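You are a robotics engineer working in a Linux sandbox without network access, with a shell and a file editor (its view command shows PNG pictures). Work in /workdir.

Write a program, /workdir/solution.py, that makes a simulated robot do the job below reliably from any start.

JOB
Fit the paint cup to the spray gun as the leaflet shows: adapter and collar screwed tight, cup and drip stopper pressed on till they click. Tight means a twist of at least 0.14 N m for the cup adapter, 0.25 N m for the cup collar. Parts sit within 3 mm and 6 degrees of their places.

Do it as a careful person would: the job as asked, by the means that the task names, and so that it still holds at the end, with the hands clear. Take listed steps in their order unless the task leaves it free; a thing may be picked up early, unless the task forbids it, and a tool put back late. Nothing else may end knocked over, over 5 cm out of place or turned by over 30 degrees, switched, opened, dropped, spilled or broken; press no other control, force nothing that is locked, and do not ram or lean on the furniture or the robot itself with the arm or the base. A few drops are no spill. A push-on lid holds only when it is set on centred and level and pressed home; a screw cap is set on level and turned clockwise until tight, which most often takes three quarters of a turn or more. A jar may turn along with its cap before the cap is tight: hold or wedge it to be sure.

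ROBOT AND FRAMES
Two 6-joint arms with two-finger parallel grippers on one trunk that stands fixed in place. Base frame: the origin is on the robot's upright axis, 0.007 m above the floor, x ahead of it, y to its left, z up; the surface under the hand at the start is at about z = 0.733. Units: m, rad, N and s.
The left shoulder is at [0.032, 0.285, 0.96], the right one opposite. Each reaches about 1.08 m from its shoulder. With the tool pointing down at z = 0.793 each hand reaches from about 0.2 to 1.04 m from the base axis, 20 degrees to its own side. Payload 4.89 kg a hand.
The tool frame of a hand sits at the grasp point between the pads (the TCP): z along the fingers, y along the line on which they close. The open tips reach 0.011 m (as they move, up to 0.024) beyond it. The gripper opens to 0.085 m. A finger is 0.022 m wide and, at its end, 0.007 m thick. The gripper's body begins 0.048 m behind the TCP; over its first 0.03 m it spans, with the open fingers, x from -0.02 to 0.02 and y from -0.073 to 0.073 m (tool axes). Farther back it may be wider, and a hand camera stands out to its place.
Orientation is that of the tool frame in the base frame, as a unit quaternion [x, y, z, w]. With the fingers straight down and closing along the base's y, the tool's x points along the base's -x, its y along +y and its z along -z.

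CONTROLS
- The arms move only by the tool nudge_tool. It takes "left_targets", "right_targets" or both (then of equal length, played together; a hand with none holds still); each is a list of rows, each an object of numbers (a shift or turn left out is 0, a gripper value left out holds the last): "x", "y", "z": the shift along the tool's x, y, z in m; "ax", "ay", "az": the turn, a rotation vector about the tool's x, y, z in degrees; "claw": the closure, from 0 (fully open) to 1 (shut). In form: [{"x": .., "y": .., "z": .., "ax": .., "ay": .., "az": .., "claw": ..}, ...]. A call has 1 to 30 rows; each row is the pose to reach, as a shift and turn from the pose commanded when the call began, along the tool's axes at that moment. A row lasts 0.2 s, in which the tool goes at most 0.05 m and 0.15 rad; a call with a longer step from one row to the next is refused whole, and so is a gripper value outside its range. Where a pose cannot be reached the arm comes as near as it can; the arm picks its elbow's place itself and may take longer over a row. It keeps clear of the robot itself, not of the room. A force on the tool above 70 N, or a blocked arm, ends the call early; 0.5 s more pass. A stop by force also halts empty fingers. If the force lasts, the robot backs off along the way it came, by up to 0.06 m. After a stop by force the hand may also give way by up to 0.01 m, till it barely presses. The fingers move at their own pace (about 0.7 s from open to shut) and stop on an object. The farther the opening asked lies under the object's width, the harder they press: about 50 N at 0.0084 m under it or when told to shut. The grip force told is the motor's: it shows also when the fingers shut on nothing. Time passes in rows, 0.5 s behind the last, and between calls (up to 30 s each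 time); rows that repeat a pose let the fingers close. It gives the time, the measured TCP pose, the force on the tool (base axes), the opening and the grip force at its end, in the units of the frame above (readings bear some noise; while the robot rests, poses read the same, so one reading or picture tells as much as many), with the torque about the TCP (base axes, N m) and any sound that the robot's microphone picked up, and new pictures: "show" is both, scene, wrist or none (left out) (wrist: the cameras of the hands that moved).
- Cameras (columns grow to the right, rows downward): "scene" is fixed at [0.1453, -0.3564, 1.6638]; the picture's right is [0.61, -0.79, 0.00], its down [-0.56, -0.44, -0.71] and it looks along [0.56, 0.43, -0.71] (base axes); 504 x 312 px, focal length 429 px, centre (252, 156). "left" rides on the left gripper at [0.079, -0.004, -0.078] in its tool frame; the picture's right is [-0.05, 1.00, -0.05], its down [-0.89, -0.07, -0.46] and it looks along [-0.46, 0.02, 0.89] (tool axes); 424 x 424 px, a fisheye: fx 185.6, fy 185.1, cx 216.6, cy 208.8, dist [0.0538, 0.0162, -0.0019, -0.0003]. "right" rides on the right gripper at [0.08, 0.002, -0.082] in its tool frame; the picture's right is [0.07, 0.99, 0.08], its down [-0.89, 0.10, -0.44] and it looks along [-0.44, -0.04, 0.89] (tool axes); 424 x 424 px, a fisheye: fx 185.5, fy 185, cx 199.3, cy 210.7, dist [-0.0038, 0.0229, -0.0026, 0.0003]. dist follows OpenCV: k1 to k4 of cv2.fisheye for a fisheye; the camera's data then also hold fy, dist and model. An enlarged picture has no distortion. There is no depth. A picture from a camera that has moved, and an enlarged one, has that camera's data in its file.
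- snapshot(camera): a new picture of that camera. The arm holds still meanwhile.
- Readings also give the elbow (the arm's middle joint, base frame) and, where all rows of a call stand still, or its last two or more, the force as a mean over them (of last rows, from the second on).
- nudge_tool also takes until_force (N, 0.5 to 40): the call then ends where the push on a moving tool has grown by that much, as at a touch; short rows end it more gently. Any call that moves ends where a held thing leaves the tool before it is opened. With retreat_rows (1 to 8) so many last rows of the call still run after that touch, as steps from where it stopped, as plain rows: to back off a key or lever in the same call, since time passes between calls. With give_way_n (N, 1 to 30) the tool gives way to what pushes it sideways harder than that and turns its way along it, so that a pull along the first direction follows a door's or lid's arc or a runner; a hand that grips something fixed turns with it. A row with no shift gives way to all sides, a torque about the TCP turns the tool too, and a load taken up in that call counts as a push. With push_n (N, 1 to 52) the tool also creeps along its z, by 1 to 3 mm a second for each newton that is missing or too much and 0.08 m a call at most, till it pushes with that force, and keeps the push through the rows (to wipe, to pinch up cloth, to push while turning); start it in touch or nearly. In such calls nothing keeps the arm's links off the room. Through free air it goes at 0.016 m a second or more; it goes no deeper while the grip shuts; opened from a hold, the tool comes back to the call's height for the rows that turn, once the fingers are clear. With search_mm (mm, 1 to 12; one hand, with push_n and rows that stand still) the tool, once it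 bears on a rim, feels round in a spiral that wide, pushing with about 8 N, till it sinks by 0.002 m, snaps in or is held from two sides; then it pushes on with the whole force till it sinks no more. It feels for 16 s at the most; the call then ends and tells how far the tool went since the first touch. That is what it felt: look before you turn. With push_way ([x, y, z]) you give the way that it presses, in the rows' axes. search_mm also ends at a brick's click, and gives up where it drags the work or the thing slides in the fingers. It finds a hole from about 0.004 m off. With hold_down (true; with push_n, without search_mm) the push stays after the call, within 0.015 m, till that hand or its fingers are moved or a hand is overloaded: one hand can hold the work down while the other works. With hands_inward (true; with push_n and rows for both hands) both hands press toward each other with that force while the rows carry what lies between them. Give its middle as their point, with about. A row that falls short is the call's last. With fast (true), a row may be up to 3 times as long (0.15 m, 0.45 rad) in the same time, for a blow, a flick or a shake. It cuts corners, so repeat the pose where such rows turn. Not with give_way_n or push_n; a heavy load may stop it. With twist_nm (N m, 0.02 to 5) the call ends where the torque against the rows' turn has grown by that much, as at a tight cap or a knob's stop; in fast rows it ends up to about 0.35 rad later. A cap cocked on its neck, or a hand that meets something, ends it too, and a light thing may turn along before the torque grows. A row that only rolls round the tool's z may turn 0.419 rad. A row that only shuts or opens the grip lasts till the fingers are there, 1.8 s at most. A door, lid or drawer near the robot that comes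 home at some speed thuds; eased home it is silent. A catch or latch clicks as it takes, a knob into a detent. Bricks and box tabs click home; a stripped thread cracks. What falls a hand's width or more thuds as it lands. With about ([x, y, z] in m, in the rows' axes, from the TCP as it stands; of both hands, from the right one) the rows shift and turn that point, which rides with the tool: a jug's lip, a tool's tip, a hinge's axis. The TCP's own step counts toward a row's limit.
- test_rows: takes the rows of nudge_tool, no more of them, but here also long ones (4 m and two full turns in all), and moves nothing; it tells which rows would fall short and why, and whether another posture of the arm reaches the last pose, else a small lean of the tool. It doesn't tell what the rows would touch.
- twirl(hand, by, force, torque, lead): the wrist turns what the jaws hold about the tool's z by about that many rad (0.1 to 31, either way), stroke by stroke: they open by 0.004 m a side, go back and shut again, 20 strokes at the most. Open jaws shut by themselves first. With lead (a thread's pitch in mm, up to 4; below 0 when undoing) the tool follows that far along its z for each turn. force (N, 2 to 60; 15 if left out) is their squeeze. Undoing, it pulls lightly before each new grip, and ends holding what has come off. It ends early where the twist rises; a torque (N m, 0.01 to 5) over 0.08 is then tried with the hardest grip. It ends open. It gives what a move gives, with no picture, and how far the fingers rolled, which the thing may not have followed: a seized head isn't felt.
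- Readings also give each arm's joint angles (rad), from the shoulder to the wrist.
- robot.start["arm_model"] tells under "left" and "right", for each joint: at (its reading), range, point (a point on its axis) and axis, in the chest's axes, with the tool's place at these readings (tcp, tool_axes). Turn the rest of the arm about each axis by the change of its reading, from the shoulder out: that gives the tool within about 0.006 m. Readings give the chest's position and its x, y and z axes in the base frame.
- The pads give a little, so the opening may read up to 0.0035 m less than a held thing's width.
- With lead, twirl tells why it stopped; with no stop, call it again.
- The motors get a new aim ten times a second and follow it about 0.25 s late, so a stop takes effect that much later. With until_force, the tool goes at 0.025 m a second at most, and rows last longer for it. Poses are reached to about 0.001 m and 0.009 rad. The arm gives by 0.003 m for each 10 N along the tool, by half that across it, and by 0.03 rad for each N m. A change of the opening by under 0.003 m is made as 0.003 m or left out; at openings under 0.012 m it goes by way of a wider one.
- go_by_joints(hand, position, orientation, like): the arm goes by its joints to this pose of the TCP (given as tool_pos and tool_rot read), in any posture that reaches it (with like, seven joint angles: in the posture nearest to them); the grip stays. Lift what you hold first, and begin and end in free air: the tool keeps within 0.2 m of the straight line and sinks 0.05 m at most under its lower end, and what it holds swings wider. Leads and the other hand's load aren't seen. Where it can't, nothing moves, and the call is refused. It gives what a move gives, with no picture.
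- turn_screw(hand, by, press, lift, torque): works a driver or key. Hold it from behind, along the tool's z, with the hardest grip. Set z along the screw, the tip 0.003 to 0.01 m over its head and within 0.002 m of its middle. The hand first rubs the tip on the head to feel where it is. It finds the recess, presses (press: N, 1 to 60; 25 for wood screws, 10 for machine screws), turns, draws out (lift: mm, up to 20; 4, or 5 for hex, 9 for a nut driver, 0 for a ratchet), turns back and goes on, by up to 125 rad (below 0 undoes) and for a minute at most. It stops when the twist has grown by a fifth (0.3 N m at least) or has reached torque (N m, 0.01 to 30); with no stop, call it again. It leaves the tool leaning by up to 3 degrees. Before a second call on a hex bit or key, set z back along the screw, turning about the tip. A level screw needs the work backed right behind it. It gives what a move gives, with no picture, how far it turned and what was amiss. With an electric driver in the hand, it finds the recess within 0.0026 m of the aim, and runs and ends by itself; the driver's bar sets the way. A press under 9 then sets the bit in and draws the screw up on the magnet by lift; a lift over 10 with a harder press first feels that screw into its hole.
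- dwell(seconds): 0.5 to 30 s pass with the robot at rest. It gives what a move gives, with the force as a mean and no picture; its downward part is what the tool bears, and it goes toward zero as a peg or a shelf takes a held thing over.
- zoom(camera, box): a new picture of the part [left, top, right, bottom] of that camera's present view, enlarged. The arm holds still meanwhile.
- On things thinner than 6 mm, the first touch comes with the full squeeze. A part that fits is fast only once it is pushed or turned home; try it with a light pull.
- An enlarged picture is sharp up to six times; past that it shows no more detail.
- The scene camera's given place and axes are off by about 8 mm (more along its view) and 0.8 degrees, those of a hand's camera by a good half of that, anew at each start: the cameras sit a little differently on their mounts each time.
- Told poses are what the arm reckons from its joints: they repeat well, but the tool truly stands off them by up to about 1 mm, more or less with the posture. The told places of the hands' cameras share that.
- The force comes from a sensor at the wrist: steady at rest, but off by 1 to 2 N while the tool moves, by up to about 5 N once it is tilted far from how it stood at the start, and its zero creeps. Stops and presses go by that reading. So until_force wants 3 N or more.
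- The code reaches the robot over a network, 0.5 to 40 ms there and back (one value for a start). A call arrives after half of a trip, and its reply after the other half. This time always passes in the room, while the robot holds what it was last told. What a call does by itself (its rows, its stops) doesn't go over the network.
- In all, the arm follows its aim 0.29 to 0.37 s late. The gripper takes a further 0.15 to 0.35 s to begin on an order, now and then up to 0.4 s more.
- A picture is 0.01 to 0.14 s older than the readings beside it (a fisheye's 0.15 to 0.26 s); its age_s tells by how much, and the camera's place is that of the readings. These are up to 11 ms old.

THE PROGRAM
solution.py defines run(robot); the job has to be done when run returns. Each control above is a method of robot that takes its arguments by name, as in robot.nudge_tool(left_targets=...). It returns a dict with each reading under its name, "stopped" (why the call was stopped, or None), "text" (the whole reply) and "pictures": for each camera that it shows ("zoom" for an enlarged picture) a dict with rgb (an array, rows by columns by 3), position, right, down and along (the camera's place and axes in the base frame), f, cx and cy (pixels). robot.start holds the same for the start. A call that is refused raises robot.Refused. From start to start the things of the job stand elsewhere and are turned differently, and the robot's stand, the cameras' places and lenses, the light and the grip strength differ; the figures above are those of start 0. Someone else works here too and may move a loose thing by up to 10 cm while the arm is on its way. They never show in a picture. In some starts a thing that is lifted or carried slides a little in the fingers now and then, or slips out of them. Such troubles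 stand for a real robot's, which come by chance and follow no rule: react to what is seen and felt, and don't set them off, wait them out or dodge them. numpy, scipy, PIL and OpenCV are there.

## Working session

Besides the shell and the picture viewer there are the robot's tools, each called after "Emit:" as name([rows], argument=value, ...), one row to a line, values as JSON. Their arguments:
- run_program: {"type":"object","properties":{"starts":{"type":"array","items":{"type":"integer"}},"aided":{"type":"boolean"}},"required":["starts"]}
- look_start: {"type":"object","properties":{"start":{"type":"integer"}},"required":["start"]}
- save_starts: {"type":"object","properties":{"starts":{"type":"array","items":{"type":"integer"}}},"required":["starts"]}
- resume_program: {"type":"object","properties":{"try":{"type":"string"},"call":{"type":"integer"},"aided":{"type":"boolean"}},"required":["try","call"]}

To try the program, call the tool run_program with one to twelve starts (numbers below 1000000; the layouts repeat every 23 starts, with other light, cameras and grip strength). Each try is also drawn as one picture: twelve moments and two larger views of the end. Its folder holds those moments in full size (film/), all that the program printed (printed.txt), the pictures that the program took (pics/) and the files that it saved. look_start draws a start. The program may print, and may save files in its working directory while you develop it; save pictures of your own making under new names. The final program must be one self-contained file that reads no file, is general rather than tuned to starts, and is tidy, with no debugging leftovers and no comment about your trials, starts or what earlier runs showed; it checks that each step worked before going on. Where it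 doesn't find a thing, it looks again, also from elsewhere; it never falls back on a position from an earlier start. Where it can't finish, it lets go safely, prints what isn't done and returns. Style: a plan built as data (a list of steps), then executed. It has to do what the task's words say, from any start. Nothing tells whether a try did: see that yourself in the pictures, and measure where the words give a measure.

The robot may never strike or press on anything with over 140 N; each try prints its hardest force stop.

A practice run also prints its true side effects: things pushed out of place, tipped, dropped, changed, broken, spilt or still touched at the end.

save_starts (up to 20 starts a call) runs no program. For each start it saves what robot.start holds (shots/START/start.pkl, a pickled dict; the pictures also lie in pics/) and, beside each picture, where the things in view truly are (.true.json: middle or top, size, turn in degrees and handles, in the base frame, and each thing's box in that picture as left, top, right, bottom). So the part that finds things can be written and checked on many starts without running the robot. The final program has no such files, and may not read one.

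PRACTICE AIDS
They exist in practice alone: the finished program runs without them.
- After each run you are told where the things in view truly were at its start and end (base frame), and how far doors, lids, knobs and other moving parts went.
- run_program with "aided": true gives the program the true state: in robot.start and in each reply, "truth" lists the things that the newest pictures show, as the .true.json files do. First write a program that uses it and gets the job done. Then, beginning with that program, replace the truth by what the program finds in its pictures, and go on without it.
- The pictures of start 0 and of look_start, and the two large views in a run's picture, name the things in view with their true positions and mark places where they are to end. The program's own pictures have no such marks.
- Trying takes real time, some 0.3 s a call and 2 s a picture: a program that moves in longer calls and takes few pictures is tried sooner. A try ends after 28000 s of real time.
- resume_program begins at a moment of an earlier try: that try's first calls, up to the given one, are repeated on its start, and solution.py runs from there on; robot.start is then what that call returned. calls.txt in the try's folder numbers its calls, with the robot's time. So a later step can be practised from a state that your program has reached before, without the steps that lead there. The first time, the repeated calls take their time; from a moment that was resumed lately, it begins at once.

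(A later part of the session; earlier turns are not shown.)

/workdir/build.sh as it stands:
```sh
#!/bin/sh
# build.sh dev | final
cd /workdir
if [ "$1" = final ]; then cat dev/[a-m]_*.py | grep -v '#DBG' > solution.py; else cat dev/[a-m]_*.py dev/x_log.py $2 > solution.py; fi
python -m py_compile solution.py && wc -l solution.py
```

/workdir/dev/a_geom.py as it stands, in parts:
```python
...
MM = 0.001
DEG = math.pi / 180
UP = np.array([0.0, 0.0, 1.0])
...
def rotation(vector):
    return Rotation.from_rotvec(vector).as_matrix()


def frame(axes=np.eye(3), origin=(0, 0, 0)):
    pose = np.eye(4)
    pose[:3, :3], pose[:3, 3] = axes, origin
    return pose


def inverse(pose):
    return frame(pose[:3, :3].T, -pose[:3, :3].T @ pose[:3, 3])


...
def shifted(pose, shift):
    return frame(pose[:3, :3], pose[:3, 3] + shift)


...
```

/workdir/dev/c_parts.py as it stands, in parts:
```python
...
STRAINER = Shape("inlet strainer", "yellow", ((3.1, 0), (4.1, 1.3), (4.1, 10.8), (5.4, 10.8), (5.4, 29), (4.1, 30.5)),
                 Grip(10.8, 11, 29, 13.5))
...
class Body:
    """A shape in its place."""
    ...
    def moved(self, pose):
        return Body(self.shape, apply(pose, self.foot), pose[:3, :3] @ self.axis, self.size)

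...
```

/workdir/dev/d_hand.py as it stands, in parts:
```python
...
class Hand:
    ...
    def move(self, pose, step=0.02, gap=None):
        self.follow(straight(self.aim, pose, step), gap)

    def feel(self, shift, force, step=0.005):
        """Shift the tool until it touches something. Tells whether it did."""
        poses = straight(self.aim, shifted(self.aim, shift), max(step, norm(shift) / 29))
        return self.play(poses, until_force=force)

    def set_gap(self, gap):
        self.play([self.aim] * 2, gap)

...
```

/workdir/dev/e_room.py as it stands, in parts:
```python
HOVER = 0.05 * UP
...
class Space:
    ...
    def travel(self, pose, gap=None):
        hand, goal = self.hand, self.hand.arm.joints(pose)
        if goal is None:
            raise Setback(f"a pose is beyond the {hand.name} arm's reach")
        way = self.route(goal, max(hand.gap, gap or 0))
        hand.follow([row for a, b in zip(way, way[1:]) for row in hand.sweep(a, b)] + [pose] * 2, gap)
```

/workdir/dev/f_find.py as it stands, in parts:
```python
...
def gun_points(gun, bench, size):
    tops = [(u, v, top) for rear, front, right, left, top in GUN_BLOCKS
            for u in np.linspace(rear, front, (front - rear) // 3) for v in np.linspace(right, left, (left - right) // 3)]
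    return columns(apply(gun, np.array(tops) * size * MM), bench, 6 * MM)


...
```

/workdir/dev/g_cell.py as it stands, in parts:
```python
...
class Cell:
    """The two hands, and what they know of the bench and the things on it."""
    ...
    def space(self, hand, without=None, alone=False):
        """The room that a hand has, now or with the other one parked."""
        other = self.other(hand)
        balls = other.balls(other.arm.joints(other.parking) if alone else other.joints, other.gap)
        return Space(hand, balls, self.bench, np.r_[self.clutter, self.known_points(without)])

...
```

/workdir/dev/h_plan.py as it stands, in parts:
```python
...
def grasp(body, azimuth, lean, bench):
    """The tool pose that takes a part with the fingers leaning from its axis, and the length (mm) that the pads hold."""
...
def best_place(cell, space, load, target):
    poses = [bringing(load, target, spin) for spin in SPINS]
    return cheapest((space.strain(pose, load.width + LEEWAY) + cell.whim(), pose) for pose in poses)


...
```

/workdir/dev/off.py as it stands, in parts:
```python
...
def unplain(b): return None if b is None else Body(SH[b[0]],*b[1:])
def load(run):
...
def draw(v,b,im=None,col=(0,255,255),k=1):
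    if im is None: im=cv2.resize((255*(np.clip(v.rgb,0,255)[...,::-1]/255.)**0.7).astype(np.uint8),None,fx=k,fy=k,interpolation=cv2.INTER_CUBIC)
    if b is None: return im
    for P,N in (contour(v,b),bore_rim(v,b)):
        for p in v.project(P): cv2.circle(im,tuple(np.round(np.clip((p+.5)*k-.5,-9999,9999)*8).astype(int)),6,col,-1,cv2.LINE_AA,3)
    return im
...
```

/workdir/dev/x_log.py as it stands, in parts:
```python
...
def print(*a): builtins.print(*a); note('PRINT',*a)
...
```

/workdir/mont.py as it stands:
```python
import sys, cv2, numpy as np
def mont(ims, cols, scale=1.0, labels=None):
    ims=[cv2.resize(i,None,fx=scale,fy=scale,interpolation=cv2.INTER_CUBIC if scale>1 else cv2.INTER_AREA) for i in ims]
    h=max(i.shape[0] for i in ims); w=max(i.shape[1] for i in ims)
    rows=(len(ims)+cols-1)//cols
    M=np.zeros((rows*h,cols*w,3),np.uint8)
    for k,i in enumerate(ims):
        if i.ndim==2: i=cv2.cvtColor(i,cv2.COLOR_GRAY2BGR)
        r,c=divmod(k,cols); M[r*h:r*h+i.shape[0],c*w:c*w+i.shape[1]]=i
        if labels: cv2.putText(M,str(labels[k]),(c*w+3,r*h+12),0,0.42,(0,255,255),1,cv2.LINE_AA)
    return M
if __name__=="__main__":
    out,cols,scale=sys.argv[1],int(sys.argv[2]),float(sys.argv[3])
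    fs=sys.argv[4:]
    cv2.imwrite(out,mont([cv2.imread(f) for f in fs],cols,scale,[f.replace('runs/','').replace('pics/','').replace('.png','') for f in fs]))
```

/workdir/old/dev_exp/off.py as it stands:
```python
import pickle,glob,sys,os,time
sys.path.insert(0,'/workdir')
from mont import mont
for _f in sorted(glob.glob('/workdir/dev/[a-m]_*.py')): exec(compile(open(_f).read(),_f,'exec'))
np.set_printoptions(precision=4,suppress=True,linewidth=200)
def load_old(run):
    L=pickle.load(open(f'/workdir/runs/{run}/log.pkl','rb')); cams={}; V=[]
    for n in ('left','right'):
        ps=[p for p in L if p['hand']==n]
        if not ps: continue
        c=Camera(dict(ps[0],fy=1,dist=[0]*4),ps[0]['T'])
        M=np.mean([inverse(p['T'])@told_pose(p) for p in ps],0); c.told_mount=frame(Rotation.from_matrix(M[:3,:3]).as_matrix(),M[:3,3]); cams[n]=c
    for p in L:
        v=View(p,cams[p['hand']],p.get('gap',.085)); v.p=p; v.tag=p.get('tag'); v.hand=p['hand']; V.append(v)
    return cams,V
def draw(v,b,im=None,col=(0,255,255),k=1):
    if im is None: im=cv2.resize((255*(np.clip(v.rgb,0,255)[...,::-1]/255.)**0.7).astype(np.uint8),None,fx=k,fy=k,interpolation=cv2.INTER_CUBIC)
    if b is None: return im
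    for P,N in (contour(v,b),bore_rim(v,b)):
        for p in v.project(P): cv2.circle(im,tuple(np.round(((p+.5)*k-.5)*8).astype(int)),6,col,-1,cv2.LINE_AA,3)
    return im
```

```bash
cd /workdir && ls -l --time-style=full-iso solution.py runs/025_start*/log.txt | awk '{print $7,$9}'; grep -h -e ' size ' -e ' inlet ' -e cpu runs/025_start*/log.txt | cut -c1-150; for s in 3 6; do echo == $s; grep -e ' load ' -e '  seat ' -e PRINT -e '!' -e tighten -e 'stroke True' runs/025_start$s/log.txt | cut -c1-190 | awk '/ load /{n++; if(n>3 && n%4) next} {print}'; done; grep 'rival.*collar.*1\.\] x' runs/025_start0/log.txt | head -6
```

```text
13:31:45.682093259 runs/025_start0/log.txt
13:28:00.313234350 runs/025_start3/log.txt
13:34:21.401602807 runs/025_start6/log.txt
12:52:20.936071869 solution.py
  84.5 c63 v38 inlet right <inlet [853.2  36.6 851.3] ax [0. 0. 1.] x0.972> 0.7487 [ 0.0707 -0.5099  0.0104]
 103.2 c71 v41 inlet left <inlet [852.5  36.8 851.8] ax [0. 0. 1.] x0.967> 0.6563 [-0.6612 -0.3358  0.5168]
 103.2 c71 v41 size 0.9898 bench 0.7333
1454.2 c964 v135 cpu 40.91
  82.1 c63 v38 inlet right <inlet [ 868.8 -182.7  851.1] ax [0. 0. 1.] x0.987> 0.7069 [-0.4713 -0.1736 -0.1279]
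 107.6 c72 v41 inlet left <inlet [ 868.6 -182.5  852.1] ax [0. 0. 1.] x0.985> 0.6841 [-0.7063 -0.0298  0.9229]
 107.6 c72 v41 size 1.005 bench 0.7307
1223.8 c820 v144 cpu 43.35
  89.0 c63 v38 inlet right <inlet [852.7 187.2 860.9] ax [0. 0. 1.] x1.025> 0.6129 [ 0.9532  0.1895 -1.0164]
 107.5 c71 v41 inlet left <inlet [851.7 186.8 861.3] ax [0. 0. 1.] x1.017> 0.7577 [-0.0023 -0.1974 -0.7207]
 107.5 c71 v41 size 1.045 bench 0.736
1295.7 c795 v114 cpu 32.47
== 3
 143.7 c88 v46   load 1 [ 0.2462  0.4102 -0.0241] 1.057 1.007 prior (true [0.6 0.9 0.2] tilt 0/0) seen (true [0.5 0.7 0.1] tilt 0/1)
 153.9 c96 v47   seat 0.7931 [0.0451 0.0147 2.2173] 0.2878 (true [ 0.2 -0.3  1.6] tilt 0/0)
 181.8 c111 v52   load 0.6506 [-0.028   0.2165 -0.0586] 0.07802 1.011 prior (true [-0.9  1.4  0.7] tilt 1/0) seen (true [-0.8  1.2  0.6] tilt 1/0)
 193.8 c121 v53   seat 0.285 [ 0.1916  0.1073 -0.849 ] 0.4004 (true [ 0.4 -0.5  1. ] tilt 0/0)
 386.2 c193 v53   stroke True 1229 -0.06 [-0.5 -1.   0.3] 0.1431
 478.6 c285 v53   tighten 0.2249 24 zero after 0.009938
 483.3 c288 v54   seat 0.4774 [-0.1669 -0.1365  2.2001] 1.168 (true [ 0.2 -0.3  2.3] tilt 0/0)
 505.4 c301 v59   load 0.3632 [ 0.1475  0.0863 -0.3654] 0.1247 0.9978 prior (true [-0.7  0.2 -0.7] tilt 0/0) seen (true [-1.   0.1 -0.2] tilt 0/0)
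 532.0 c322 v60   load 0.404 [-0.4272 -0.0613 -0.8621] 0.5226 1.01 prior (true [-0.8 -0.3 -0.5] tilt 0/0) seen (true [-0.7 -0.3  0. ] tilt 0/1)
 544.0 c332 v61   seat 0.3364 [ 0.0505  0.2062 -0.1331] 1.098 (true [ 0.2 -0.3  3.7] tilt 0/0)
 558.7 c340 v61   ! heard: snap
 562.4 c343 v62   seat 0.9545 [-0.1386  0.1505  2.8363] 0.3394 (true [ 0.2 -0.3  2.1] tilt 0/0)
 603.4 c367 v68   seat 0.88 [0.1341 0.382  1.2539] 0.599 (true [ 0.4 -0.5  1.9] tilt 0/0)
 676.5 c414 v75   load 0.913 [-0.0138  0.1244  0.065 ] 0.04622 1.011 prior (true [-0.1  0.1  0.6] tilt 0/0) seen (true [-0.1 -0.1  0.3] tilt 0/0)
 725.6 c453 v77 PRINT Setback: the cup lid does not go into its seat
 757.9 c473 v82   ! heard: thud
 757.9 c473 v82   ! stopped in row 10 (right hand): the held thing left the tool; the commanded pose is now the measured one
 757.9 c473 v82 PRINT Setback: the right hand did not get there (stopped in row 10 (right hand): the held thing left the tool; the commanded pose is now the measured one)
 846.4 c523 v107   load 0.5103 [-0.2317 -0.1911 -0.1163] 0.4661 1.006 prior (true [-0.3 -0.  -0. ] tilt 0/0) seen (true [-0.2  0.1 -0. ] tilt 0/0)
 856.5 c531 v108   seat 0.9485 [-0.0799 -0.2762  2.7011] 0.012 (true [ 0.2 -0.3  3. ] tilt 0/0)
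 863.0 c535 v110 PRINT Setback: there is no way to take the cup collar
 870.2 c539 v112 PRINT Setback: there is no way to take the cup collar
 951.0 c603 v120   load 0.7153 [-0.3439  0.0235 -0.2275] 0.2035 1.01 prior (true [-1.6  0.9  0.3] tilt 0/0) seen (true [-1.2  0.8  0.4] tilt 0/0)
 973.9 c624 v121 PRINT Setback: the cup collar does not go into its seat
1025.1 c661 v128   load 0.7254 [ 0.2836 -0.5359 -0.0982] 0.3827 1.025 prior (true [ 1.6 -2.3  1.3] tilt 1/0) seen (true [ 1.2 -1.7  1.1] tilt 1/0)
1085.2 c715 v131 PRINT Setback: the cup collar does not go into its seat
1091.9 c718 v132   load 0.6972 [-0.4862  0.0913 -0.0907] 0.08684 1.015 prior (true [-1.9 -0.4  0.2] tilt 1/0) seen (true [-1.5 -0.5  0.1] tilt 1/0)
1176.6 c785 v140   load 0.6596 [ 0.145  -0.0502  0.1704] 0.1473 1.014 prior (true [ 1.7 -0.9  0.4] tilt 1/0) seen (true [ 1.6 -0.9  0. ] tilt 1/0)
1200.7 c807 v141 PRINT Setback: the cup collar does not go into its seat
1218.2 c819 v144 PRINT Setback: there is no way to take the cup collar
1223.8 c820 v144 PRINT Not done: set the collar on the cup; screw the collar tight; set the drip stopper into the lid; press the drip stopper in till it clicks
== 6
 145.2 c87 v46   load 0.6731 [ 0.2073 -0.0821 -0.1473] 0.09712 0.9994 prior (true [0.4 0.  0.7] tilt 0/0) seen (true [0.2 0.1 0.9] tilt 0/0)
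 155.5 c95 v47   seat 0.7079 [-0.0877 -0.0343  1.9063] 0.214 (true [0.3 0.2 1. ] tilt 0/0)
 178.0 c108 v52   load 0.8129 [0.2058 0.0851 0.1514] 0.4208 1.008 prior (true [0.3 0.2 0.6] tilt 0/0) seen (true [ 0.1 -0.   0.3] tilt 0/0)
 188.0 c116 v53   seat 0.592 [ 0.0569 -0.1795  0.8094] 0.1578 (true [0.3 0.2 0.3] tilt 0/0)
 351.6 c181 v53   stroke True 1112 -0.18 [0.4 0.2 0.8] 0.04569
 418.3 c248 v53   tighten 0.26 16.5 zero after 0.004955
 422.8 c251 v54   seat 0.4469 [ 0.1283 -0.0285  1.2779] 0.1728 (true [0.3 0.2 0.8] tilt 0/0)
 445.7 c264 v59   load 0.1198 [-0.0253 -0.0191 -0.0731] 0.1408 1.004 prior (true [ 0.6  0.9 -0.4] tilt 0/0) seen (true [ 0.7  0.9 -0.5] tilt 0/0)
 465.8 c281 v60   load 0.2447 [-0.5859  0.2095  0.2424] 0.5388 1 prior (true [ 1.2 -0.4 -0.5] tilt 1/0) seen (true [ 1.4 -0.6 -0.8] tilt 1/1)
 532.8 c337 v63 PRINT Setback: the paint cup does not go into its seat
 539.9 c340 v64   load 0.7926 [ 0.1525 -0.069   0.2359] 0.4599 1 prior (true [ 0.7  0.1 -0.4] tilt 90/90) seen (true [ 0.5  0.1 -0.4] tilt 90/91)
 648.6 c416 v72   load 0.4 [-0.253  -0.1145  0.0673] 1.072 0.9879 prior (true [-0.4 -0.  -0.4] tilt 0/0) seen (true [-0.7 -0.4 -0. ] tilt 0/1)
 679.9 c442 v73 PRINT Setback: the paint cup does not go into its seat
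 739.8 c476 v80   seat 0.8497 [-0.0077 -0.0626  1.2516] 0.2492 (true [0.3 0.2 2.5] tilt 0/0)
 755.7 c483 v80   ! heard: snap
 759.1 c486 v81   seat 0.9253 [0.0465 0.14   2.0759] 0.4262 (true [0.3 0.2 2. ] tilt 0/0)
 791.1 c502 v86   load 0.7807 [ 0.2776 -0.1115  0.4914] 1.215 1.007 prior (true [-1.7 -1.3  0.3] tilt 0/0) seen (true [-1.8 -1.  -0.3] tilt 0/1)
 801.2 c510 v87   seat 0.7347 [ 0.1614 -0.4616  2.3189] 1.066 (true [-0.7 -1.2  1.7] tilt 0/0)
 846.0 c534 v93   seat 1 [-0.1998  0.7473  1.54  ] 0.0785 (true [0.3 1.2 2.7] tilt 0/0)
 852.7 c538 v95 PRINT Setback: there is no way to take the cup collar
 860.0 c542 v97 PRINT Setback: there is no way to take the cup collar
 867.2 c546 v99 PRINT Setback: there is no way to take the cup collar
 874.4 c550 v101 PRINT Setback: there is no way to take the cup collar
 922.3 c584 v107   seat 0.5735 [ 0.0793 -0.0284  2.9151] 0.5384 (true [0.3 0.2 2.5] tilt 0/0)
1093.5 c642 v107   stroke True 1164 -0.31 [-0.5  0.4  1.1] 0.4043
1203.8 c751 v107   tighten 0.3445 19.5 zero after 0.005341
1211.1 c756 v108   seat 0.4429 [ 0.2036 -0.1127  2.7487] 0.2696 (true [0.3 0.2 2. ] tilt 0/0)
1264.5 c782 v114   seat 0.5054 [ 0.1081 -0.2598  2.4102] 0.1028 (true [-0.7 -0.2  2.2] tilt 0/0)
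1286.3 c791 v114   ! heard: snap
1287.8 c792 v114   ! stopped in row 6 (left hand): the held thing left the tool; the commanded pose is now the measured one
1287.8 c792 v114 PRINT Setback: the left hand did not get there (stopped in row 6 (left hand): the held thing left the tool; the commanded pose is now the measured one)
1295.7 c795 v114 PRINT Done: the cup is fitted.
1166.0 c747 v109    rival 1.08 0.5885 <collar [ 880.7 -342.9  733.3] ax [0. 0. 1.] x0.992>
1166.0 c747 v109    rival 1.223 0.784 <collar [ 880.  -343.1  757.4] ax [ 0.  0. -1.] x0.992>
1173.3 c751 v111    rival 1.068 0.5737 <collar [ 880.7 -342.8  733.3] ax [0. 0. 1.] x0.992>
1173.3 c751 v111    rival 1.242 0.8006 <collar [ 880.  -343.   757.4] ax [ 0.  0. -1.] x0.992>
1180.6 c755 v113    rival 1.112 0.617 <collar [ 880.7 -343.   733.3] ax [0. 0. 1.] x0.990>
1180.6 c755 v113    rival 1.226 0.7864 <collar [ 880.  -343.1  757.4] ax [ 0.  0. -1.] x0.991>
```

```bash
cd /workdir && for s in 0 3 6; do echo == $s; awk '/STEP/{printf "\n%s %s %s %s:",$5,$6,$7,$8} /proud/{printf " %.1f",$NF}' runs/025_start$s/log.txt | grep ': '; done; grep -A14 'c466 ' runs/025_start3/log.txt | cut -c1-170 | tail -9; grep -B12 'heard: snap' runs/025_start[36]/log.txt | grep -e bear -e touch -e press| cut -d- -f2- | cut -c1-120; sed -n '/c353 v63/,/STEP put the sieve/p' runs/025_start0/log.txt | tail -32 | cut -c1-120
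```

```text
== 0
put the strainer into: 1.1
set the adapter on: 2.2
set the cup on: 2.7 10.7 10.3 2.8 2.6 2.7 9.7 11.3 11.5 11.5 2.2
put the sieve into: 2.4
put the lid on: 2.7 2.9 2.6 2.6 2.7 2.6 2.8 9.5 9.7 9.3 9.3 9.3 9.6
put the lid on: 2.7 2.8 2.6 2.6 2.5 2.5 2.6 9.5 9.4 9.8 9.7 2.8 9.8
put the lid on: 3.4 3.4 3.3 3.8 3.6 3.8 8.2 4.3 10.3 10.5 3.5 3.6 10.4
put the lid on: 2.6 2.6 2.5 2.5 2.5
set the collar on: 8.5 7.5 7.1 3.9 8.4 9.3 3.9 18.4 18.4 18.6 18.2 18.4 18.7
set the collar on: 7.7 8.4 8.6 8.7 6.3 8.0 8.8 17.9 18.1 18.2 18.0 17.8 17.8
== 3
put the strainer into: 1.7
set the adapter on: 0.2
set the cup on: 3.0 3.0 2.9 2.1
put the sieve into: 0.9
put the lid on: 2.9 2.7 2.6 3.1 2.7 2.9 2.8 9.7 10.1 10.1 10.0 9.9 3.0
put the lid on: 2.4
set the collar on: 17.3 7.5 8.3 17.8 18.1 17.8 17.6 18.1 18.1 17.9 18.1 18.2 18.7
set the collar on: 17.1 17.2 17.0 16.9 16.8 17.0 17.4 17.5 17.6 2.5 17.5 17.8 17.9
set the collar on: 17.5 17.7 17.8 9.6 17.9 17.9 18.0 18.1 18.1 8.9 18.2 18.3 18.6
== 6
put the strainer into: 1.1
set the adapter on: 0.3
set the cup on: 2.8 10.8 11.1 10.5 2.6 2.7 2.7 12.8 12.6 12.6 10.8 10.4 12.5
set the cup on: 3.2 11.0 11.5 3.1 3.1 3.0 3.2 13.3 13.1 13.4 3.7 3.3 11.7
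set the cup on: 1.2
put the sieve into: 2.5
put the lid on: 2.5
set the collar on: 16.4 6.2 2.0
set the drip stopper: 2.4
 538.7 c327 v60     bear [ 1.07 -0.5   3.12] -7.5 [-0.2073  0.3821 -1.218 ]
 540.0 c328 v60     bear [ 1.06 -0.34  7.57] -7.9 [ 0.0532  0.3071 -3.014 ]
 544.0 c332 v61 STEP press the cup on till it clicks
 544.0 c332 v61 press 0.9353 right (h 195 lean -15 roll 0)
 550.7 c334 v61   touch [ 0.6821 -0.0094  3.9799]
 552.0 c335 v61     bear [-0.02  0.05  4.57] -0.2 [-0.5581  0.0364 -2.8   ]
 553.2 c336 v61     bear [-0.09  0.08  9.37] -0.4 [-0.6611 -0.0561 -5.6   ]
 554.4 c337 v61     bear [ 0.74 -0.07 14.36] -0.6 [ 0.0254 -0.3441 -8.4   ]
 555.7 c338 v61     bear [ 0.12  0.08 17.82] -0.7 [ -0.0636  -0.3546 -11.3   ]
 556.9 c339 v61     bear [-0.01  0.09 22.38] -1.1 [ -0.4456  -0.4426 -13.9   ]
 732.1 c469 v79     bear [-0.08  0.19 -0.17] -3.3 [-0.0434 -0.0991  0.3   ]
 733.4 c470 v79     bear [-0.29  0.43 -0.1 ] -5.4 [ 0.0446 -0.1706 -0.6   ]
 734.6 c471 v79     bear [-0.21  0.5   2.55] -7.6 [-0.0989 -0.0061 -1.4   ]
 735.8 c472 v79     bear [-0.06  0.36  7.26] -7.7 [ 0.0696 -0.0311 -3.7525]
 739.8 c476 v80 STEP press the cup on till it clicks
 739.8 c476 v80 press 0.9152 left (h 165 lean -15 roll 0)
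 750.8 c479 v80   touch [ 0.3658 -0.2048  3.3042]
 752.0 c480 v80     bear [-0.03  0.39  5.28] -0.2 [-0.3628  0.0825 -2.8   ]
 753.3 c481 v80     bear [-0.17  0.44 10.1 ] -0.5 [-0.4673  0.141  -5.5   ]
 754.5 c482 v80     bear [-0.39  0.58 14.76] -0.9 [-0.4928  0.207  -8.1   ]
1258.0 c776 v113   touch True [-0.4114 -0.6035  2.4903] [ 0.84 -0.9   1.  ]
1259.2 c777 v113     bear [-0.73 -1.24  5.79] -0.1 [ 0.3128  0.3328 -2.9   ]
1260.4 c778 v113     bear [ 0.56 -0.28  7.39] -0.2 [ 0.6033  0.2468 -3.7945]
1264.5 c782 v114 STEP press the drip stopper in till it clicks
1264.5 c782 v114 press 1.057 left (h 180 lean -15 roll 0)
1280.2 c786 v114   touch [1.8278 1.4865 3.379 ]
1281.5 c787 v114     bear [-0.41  0.53  4.53] -0.2 [-0.566 -0.416 -2.8  ]
1282.7 c788 v114     bear [-0.56  0.62  9.28] -0.5 [-0.8275 -0.2365 -5.5   ]
1283.9 c789 v114     bear [-0.5   0.22 14.23] -0.7 [-0.7115 -0.3435 -8.3   ]
1285.1 c790 v114     bear [-0.9   0.89 17.74] -1 [ -0.7865  -0.4105 -11.    ]
 604.5 c356 v63     bear [ 3.03  0.03 11.69] -1.7 [-1.272   0.5575 -7.3   ]
 605.8 c357 v63     bear [ 3.   -0.18 14.59] -2.6 [-1.3175  0.962  -9.4   ]
 607.0 c358 v63     bear [ 2.1  -1.12 12.76] -12.8 [ 0.5325 -0.165  -2.2   ]
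 610.7 c360 v63 PRINT Setback: the paint cup did not click
 610.7 c360 v63 STEP press the cup on till it clicks
 610.7 c360 v63 press 1.046 left (h 105 lean -15 roll 0)
 617.4 c362 v63   touch [0.264  0.2087 4.8657]
 618.9 c363 v63     bear [0.32 1.14 4.71] -0.8 [-0.936  -0.5202 -2.2   ]
 620.1 c364 v63     bear [0.45 1.99 8.71] -1.5 [-0.688  -0.9492 -4.5   ]
 621.3 c365 v63     bear [-0.44  1.51  6.24] -8.5 [ 0.0795 -0.3507 -0.5   ]
 624.6 c367 v63 PRINT Setback: the paint cup did not click
 624.6 c367 v63 STEP press the cup on till it clicks
 624.6 c367 v63 press 1.015 left (h 135 lean -15 roll 0)
 629.7 c369 v63   touch [0.4346 0.4258 5.1657]
 631.0 c370 v63     bear [1.3  1.81 4.03] -0.8 [ 0.4939 -0.4998 -2.2   ]
 632.2 c371 v63     bear [-1.84  1.75  7.22] -1.6 [ 0.4889 -0.3283 -4.4   ]
 633.4 c372 v63     bear [-1.2   2.86 10.22] -2.7 [ 0.3129 -1.2658 -6.3   ]
 634.7 c373 v63     bear [ 0.28 -0.21  7.96] -7.8 [-0.5671  0.5632 -4.2   ]
 635.9 c374 v63     bear [ 1.63 -0.06 10.8 ] -8.2 [-0.9251  0.0317 -6.8   ]
 639.4 c376 v63 PRINT Setback: the paint cup did not click
 639.4 c376 v63 STEP press the cup on till it clicks
 639.4 c376 v63 press 1.041 left (h 150 lean -15 roll 0)
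 644.9 c378 v63   touch [-0.1075  0.4192  3.5657]
 646.1 c379 v63     bear [ 0.45 -0.28  3.73] -0.1 [ 0.175  -0.4642 -2.9   ]
 647.4 c380 v63     bear [ 0.25 -0.29  8.27] -0.3 [ 0.2425 -0.5062 -5.7   ]
 648.6 c381 v63     bear [ 0.05 -0.22 12.87] -0.5 [ 0.08   -0.4497 -8.5   ]
 649.8 c382 v63     bear [-0.3  -0.04 17.28] -0.7 [ -0.5125  -0.1827 -11.3   ]
 651.1 c383 v63     bear [-0.77  0.13 20.79] -0.8 [ -0.6575  -0.1887 -14.2   ]
 653.4 c384 v63   ! heard: snap
 653.4 c384 v63     bear [-2.35 -2.   23.5 ] -6.3 [ -0.373    0.1308 -11.7   ]
 657.1 c387 v64   seat 0.887 [-0.1121  0.1512  1.9079] 0.3498 (true [0.5 0.2 2.2] tilt 0/0)
 657.1 c387 v64 STEP put the sieve into the cup
```

```bash
cd /workdir && cat > vw.py <<'E'
# vw.py run:n,n,n run:n ... [cols] [scale] -> tmp/a.png with the last fit drawn on each view
exec(open('/workdir/dev/off.py').read())
ims=[];lab=[]; opt=[a for a in sys.argv[1:] if ':' not in a]
for a in sys.argv[1:]:
    if ':' not in a: continue
    run,ns=a.split(':'); cams,V,F=load(run)
    for n in ns.split(','):
        raw=n.endswith('r'); n=int(n.rstrip('r')); v=V[n]; fs=[f for f in F if n in f['views']]; im=draw(v,None)
        if fs and not raw:
            f=max(fs,key=lambda f:f['support']); draw(v,unplain(f['after']),im)
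        ims.append(im); lab.append(f'{run} {n} {v.tag} '+(f"{f['support']:.2f}" if fs and not raw else ''))
cv2.imwrite('/workdir/tmp/a.png',mont(ims,int(opt[0]) if opt else 4,float(opt[1]) if len(opt)>1 else 0.9,lab))
E
python vw.py 025_start0:108r,109,59,63r,52,54 025_start6:59,60r,108,114 025_start3:75,82r
```

```text
(no output)
```

View /workdir/tmp/a.png

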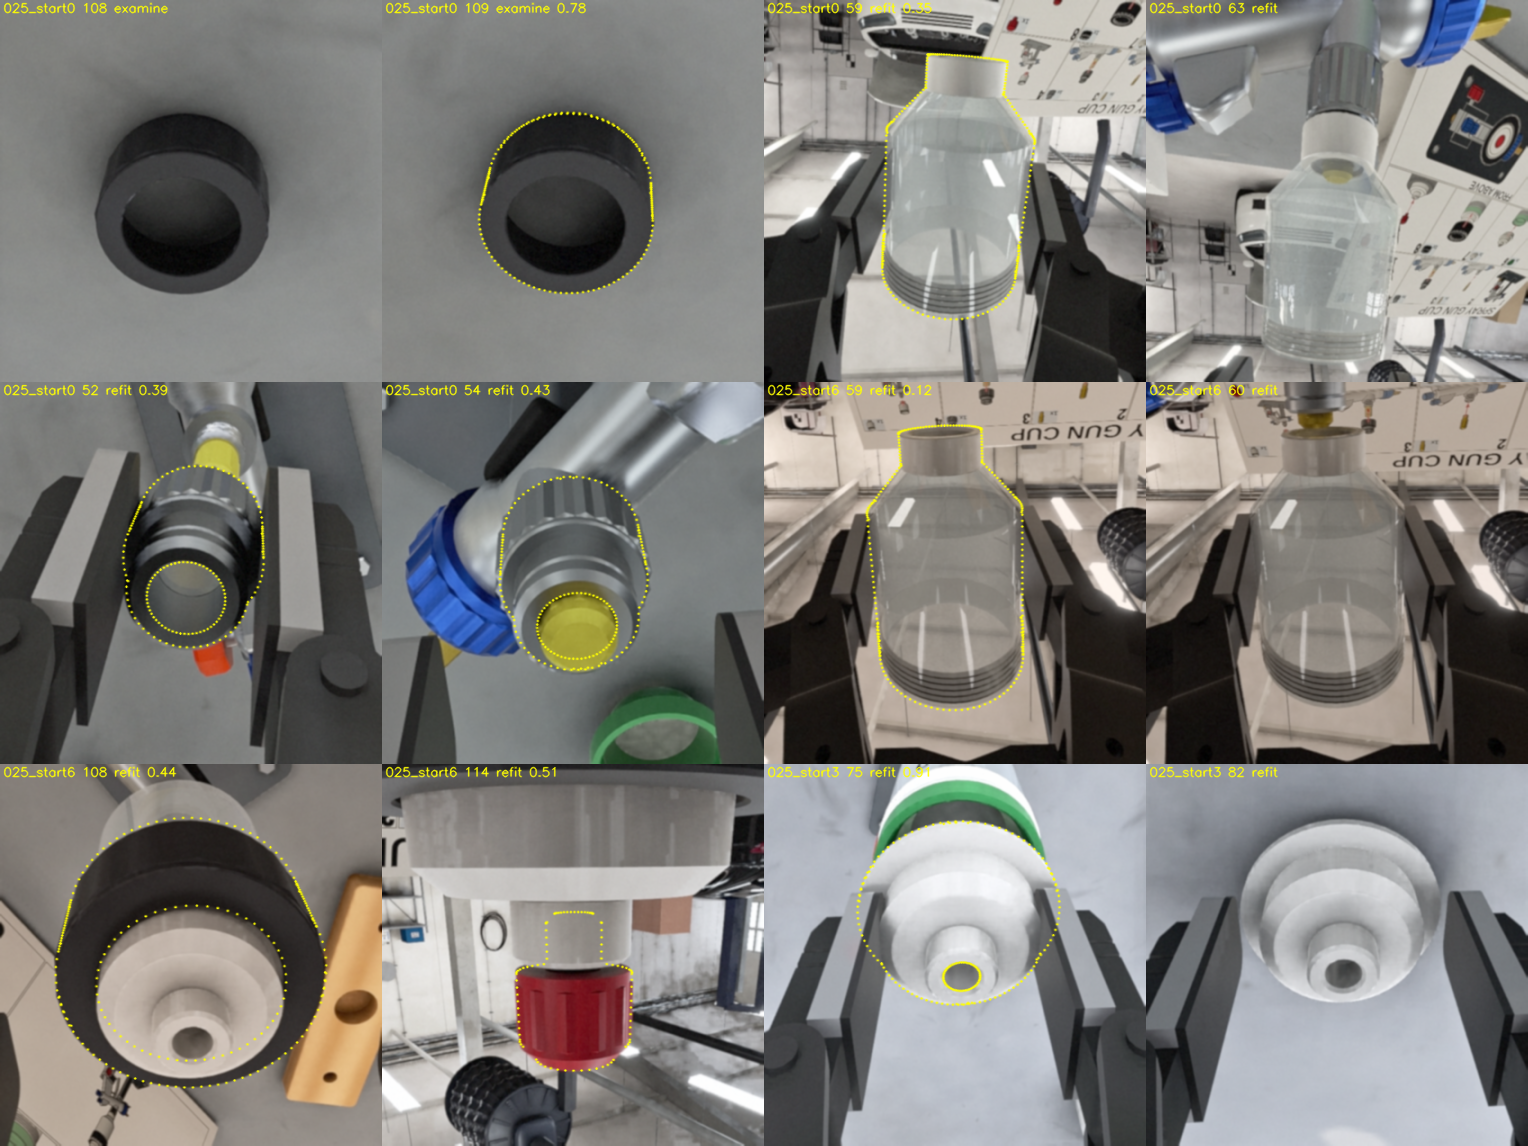

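```bash
cd /workdir && for s in 0 3 6; do awk '/ twist /{printf " %.2f(%.2f)",$5,$6} /tighten/{print ""}' runs/025_start$s/log.txt; done; grep stroke runs/025_start6/log.txt | tail -9 | cut -c1-100; grep -e screwing -e 'carry' runs/025_start6/log.txt | cut -c1-130
cat > tmp/t_search.py <<'E'

def _run(robot):
    cell=Cell(robot); cell.bench=0.7333; hand=cell.hands[0]
    cell.gun=frame(rotation(96*DEG*UP),[0.8525,0.0368,0.8640]); cell.gun_points=gun_points(cell.gun,cell.bench,1); cell.clutter=cell.clutter[cell.clutter[:,0]>1.05]
    body=Body(STRAINER,np.array([.605,.2548,.7333]),UP,1.0)
    pose=grasp(body,180*DEG,-25*DEG,cell.bench)[0]
    cell.travel(hand,shifted(pose,HOVER),0.025); hand.move(pose,0.01); hand.load=body.moved(inverse(hand.pose)); hand.set_gap(0); hand.move(shifted(pose,HOVER))
    seat=cell.seat(STRAINER,-11.8); place=best_place(cell,cell.space(hand),hand.load,seat)[1]
    off=np.array([.002,.002,0])
    cell.travel(hand,shifted(place,HOVER)); hand.move(shifted(place,off+0.02*UP)); hand.feel(-0.028*UP,4,0.003)
    def show(t): print(t,hand.reply['time'],((hand.pose-place)[:3,3]/MM).round(1),hand.force,hand.reply['stopped'],[l for l in hand.reply['text'].split('\n') if not l.startswith(('time','left','right','chest'))])
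    def still(): hand.reply=robot.nudge_tool(left_targets=[{}]*3)
    show('touch')
    for k in range(2):
        hand.reply=robot.nudge_tool(left_targets=[{}]*2,push_n=9,search_mm=5,push_way=[float(v) for v in -hand.aim[2,:3]]); show('search')
        still(); show('still')
    up=hand.aim[2,:3]*0.03
    hand.reply=robot.nudge_tool(left_targets=[dict(zip('xyz',map(float,up*t))) for t in (.3,.6,1,1,1)]); show('up30')
E
./build.sh dev tmp/t_search.py
```

```text
 -0.01(0.00) 0.19(0.02) 0.20(0.01) 0.21(0.00) 0.19(0.02) 0.23(0.01) 0.20(0.02) 0.23(0.01) 0.23(0.03) 0.01(0.01)
 0.06(0.00) 0.14(0.01) 0.12(0.01) 0.16(0.01) 0.17(0.01) 0.19(0.01) 0.20(0.02) 0.15(0.02) 0.23(0.01) 0.24(0.02) 0.25(0.01) 0.25(0.04) 0.24(0.02) 0.19(0.04) 0.21(0.01) 0.24(0.09) 0.39(0.08) 0.28(0.01) 0.07(0.00)
 0.01(0.00) 0.10(0.02) 0.14(0.00) 0.15(0.02) 0.15(0.02) 0.16(0.01) 0.17(0.01) 0.19(0.02) 0.17(0.01) 0.21(0.02) 0.19(0.01) 0.27(0.01) 0.27(0.00) 0.01(0.00)
 0.02(0.00) 0.22(0.04) 0.21(0.05) 0.29(0.08) 0.32(0.07) 0.43(0.04) 0.29(0.03) 0.44(0.07) 0.23(0.05) 0.50(0.06) 0.26(0.04) 0.44(0.07) 0.28(0.02) 0.39(0.11) 0.20(0.03) 0.49(0.07) 0.30(0.02) 0.49(0.05) 0.28(0.08) 0.37(0.06) 0.28(0.05) 0.50(0.08) 0.37(0.07) 0.03(0.00)
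 956.2 c594 v107   stroke False 144.9 0.08 [ 0.2 -0.4  3.8] -0.7957
 974.3 c600 v107   stroke False 289.9 0.07 [-0.5 -1.   3.5] -0.6957
 991.8 c606 v107   stroke False 435 0.07 [-0.6 -0.5  3.4] -0.4957
1009.8 c612 v107   stroke False 579.8 0.06 [ 0.  -0.9  4.7] -0.4957
1027.9 c618 v107   stroke False 724.9 0.07 [ 1.9 -2.7  3.8] -0.5957
1046.0 c624 v107   stroke False 869.7 0.06 [-0.6 -0.4  3.3] -1.296
1063.3 c630 v107   stroke False 1015 0.08 [-0.7 -0.8  4.1] -0.5957
1081.0 c636 v107   stroke False 1160 0.18 [-1.6  0.5  4.9] -0.5957
1093.5 c642 v107   stroke True 1164 -0.31 [-0.5  0.4  1.1] 0.4043
 121.0 c76 v43 carry 0.2505 left pick (h 255 lean 0 roll 0) place (h 285 lean 0 roll 0) seat <strainer [ 0.   0.  38.7] ax [ 0.  0
 162.3 c99 v49 carry 0.3664 left pick (h 135 lean 0 roll 0) place (h 285 lean 0 roll 0) seat <adapter [ 0.   0.  25.3] ax [ 0.  0.
 188.0 c116 v53 screwing 2.407 left (h 325 lean 0 roll 0) 19 False
 430.9 c255 v56 carry 1.419 left pick (h 152 lean 16 roll 15) place (h 180 lean -75 roll -0) seat <cup [38.6  0.  21.5] ax [-0.966
 555.1 c349 v66 carry 0.4169 right pick (h 300 lean 25 roll -0) place (h 225 lean -65 roll -0) seat <cup [45.5  0.  31.8] ax [-0.9
 710.1 c456 v76 carry 0.9192 left pick (h 150 lean -25 roll 0) place (h 315 lean 65 roll -0) seat <cup [-36.    0.   27.3] ax [ 0.
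 764.2 c490 v83 carry 1.848 right pick (h 255 lean -35 roll 0) place (h 210 lean -35 roll 0) seat <sieve [18.9  0.  33.5] ax [-0.5
 808.1 c514 v89 carry 1.175 left pick (h 30 lean 0 roll 0) place (h 195 lean 0 roll 0) seat <lid [ 0. -0. 34.] ax [ 0.  0. -1.] x1
 881.6 c554 v103 carry 0.54 left pick (h 180 lean 0 roll 0) place (h 285 lean 0 roll 0) seat <collar [ 0.   0.  21.2] ax [ 0.  0. 
 922.3 c584 v107 screwing 1.85 left (h 245 lean 0 roll 0) 30 (h 225 lean -72 roll -0)
1225.3 c762 v110 carry 0.8846 right pick (h 345 lean 0 roll -0) place (h 225 lean -90 roll 0) seat <stopper [18.   0.  17.2] ax [-
1712 solution.py
```

Emit:
run_program(starts=[0], aided=true)

```text
start 0: the program ran to its end; ended at 34 s after 13 calls; force stops 0; side effects: cup strainer is still touched; picture: runs/026_start0/film.png
truly, at the start (base frame, m): inlet strainer middle [0.605, 0.255, 0.748], turned -6.0 degrees; cup sieve middle [0.733, 0.122, 0.744], turned -141.0 degrees; cup lid middle [0.627, 0.064, 0.748], turned 128.0 degrees; cup adapter middle [0.804, -0.157, 0.746], turned 171.0 degrees; paint cup middle [0.719, -0.166, 0.757], turned -2.0 degrees; cup collar middle [0.88, -0.342, 0.745], turned -22.0 degrees; drip stopper middle [0.713, -0.038, 0.74], turned -125.0 degrees; cup holder middle [0.766, 0.301, 0.741], turned -49.0 degrees
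truly, at the end (base frame, m): cup sieve middle [0.733, 0.122, 0.744], turned -141.0 degrees; cup lid middle [0.627, 0.064, 0.748], turned 128.0 degrees; cup adapter middle [0.804, -0.157, 0.746], turned 171.0 degrees; paint cup middle [0.719, -0.166, 0.757], turned -2.0 degrees; cup collar middle [0.88, -0.342, 0.745], turned -22.0 degrees; drip stopper middle [0.713, -0.038, 0.74], turned -125.0 degrees; cup holder middle [0.766, 0.301, 0.741], turned -49.0 degrees; leaflet middle [1.096, 0.294, 0.859], turned -104.0 degrees; supply box middle [1.183, -0.225, 0.78], turned -95.0 degrees
touch 18.1 [ 2.5  1.9 11.3] [-0.6  1.6  0.7] stopped in row 6 (left hand): the force on the tool changed by as much as was asked; the commanded pose now lies on the row's line, as far along as the tool got ["stopped in row 6 (left hand): the force on the tool changed by as much as was asked; the commanded pose now lies on the row's line, as far along as the tool got"]
search 23.7 [-0.1 -0.   0.4] [-0.63  0.52  6.75] stopped in row 2 (left hand): it sank and bears again, or is held from two sides; the commanded pose is now the measured one ['the left tool went since the first touch: [-0.0025, -0.0021, -0.0108]', 'stopped in row 2 (left hand): it sank and bears again, or is held from two sides; the commanded pose is now the measured one']
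still 24.9 [-0.1 -0.   0.4] [-0.2   0.63  0.05] None []
search 31.2 [ 0.4 -0.5  0.3] [-0.31  0.62  7.71] stopped in row 2 (left hand): it sank and bears again, or is held from two sides; the commanded pose is now the measured one ['the left tool went since the first touch: [0.0007, -0.0004, 0.0]', 'stopped in row 2 (left hand): it sank and bears again, or is held from two sides; the commanded pose is now the measured one']
still 32.4 [ 0.4 -0.6  0.3] [-0.74  1.81 -0.62] None []
up30 34.0 [ 0.7 -0.6 29.7] [-0.2   1.01 -0.37] None []
```

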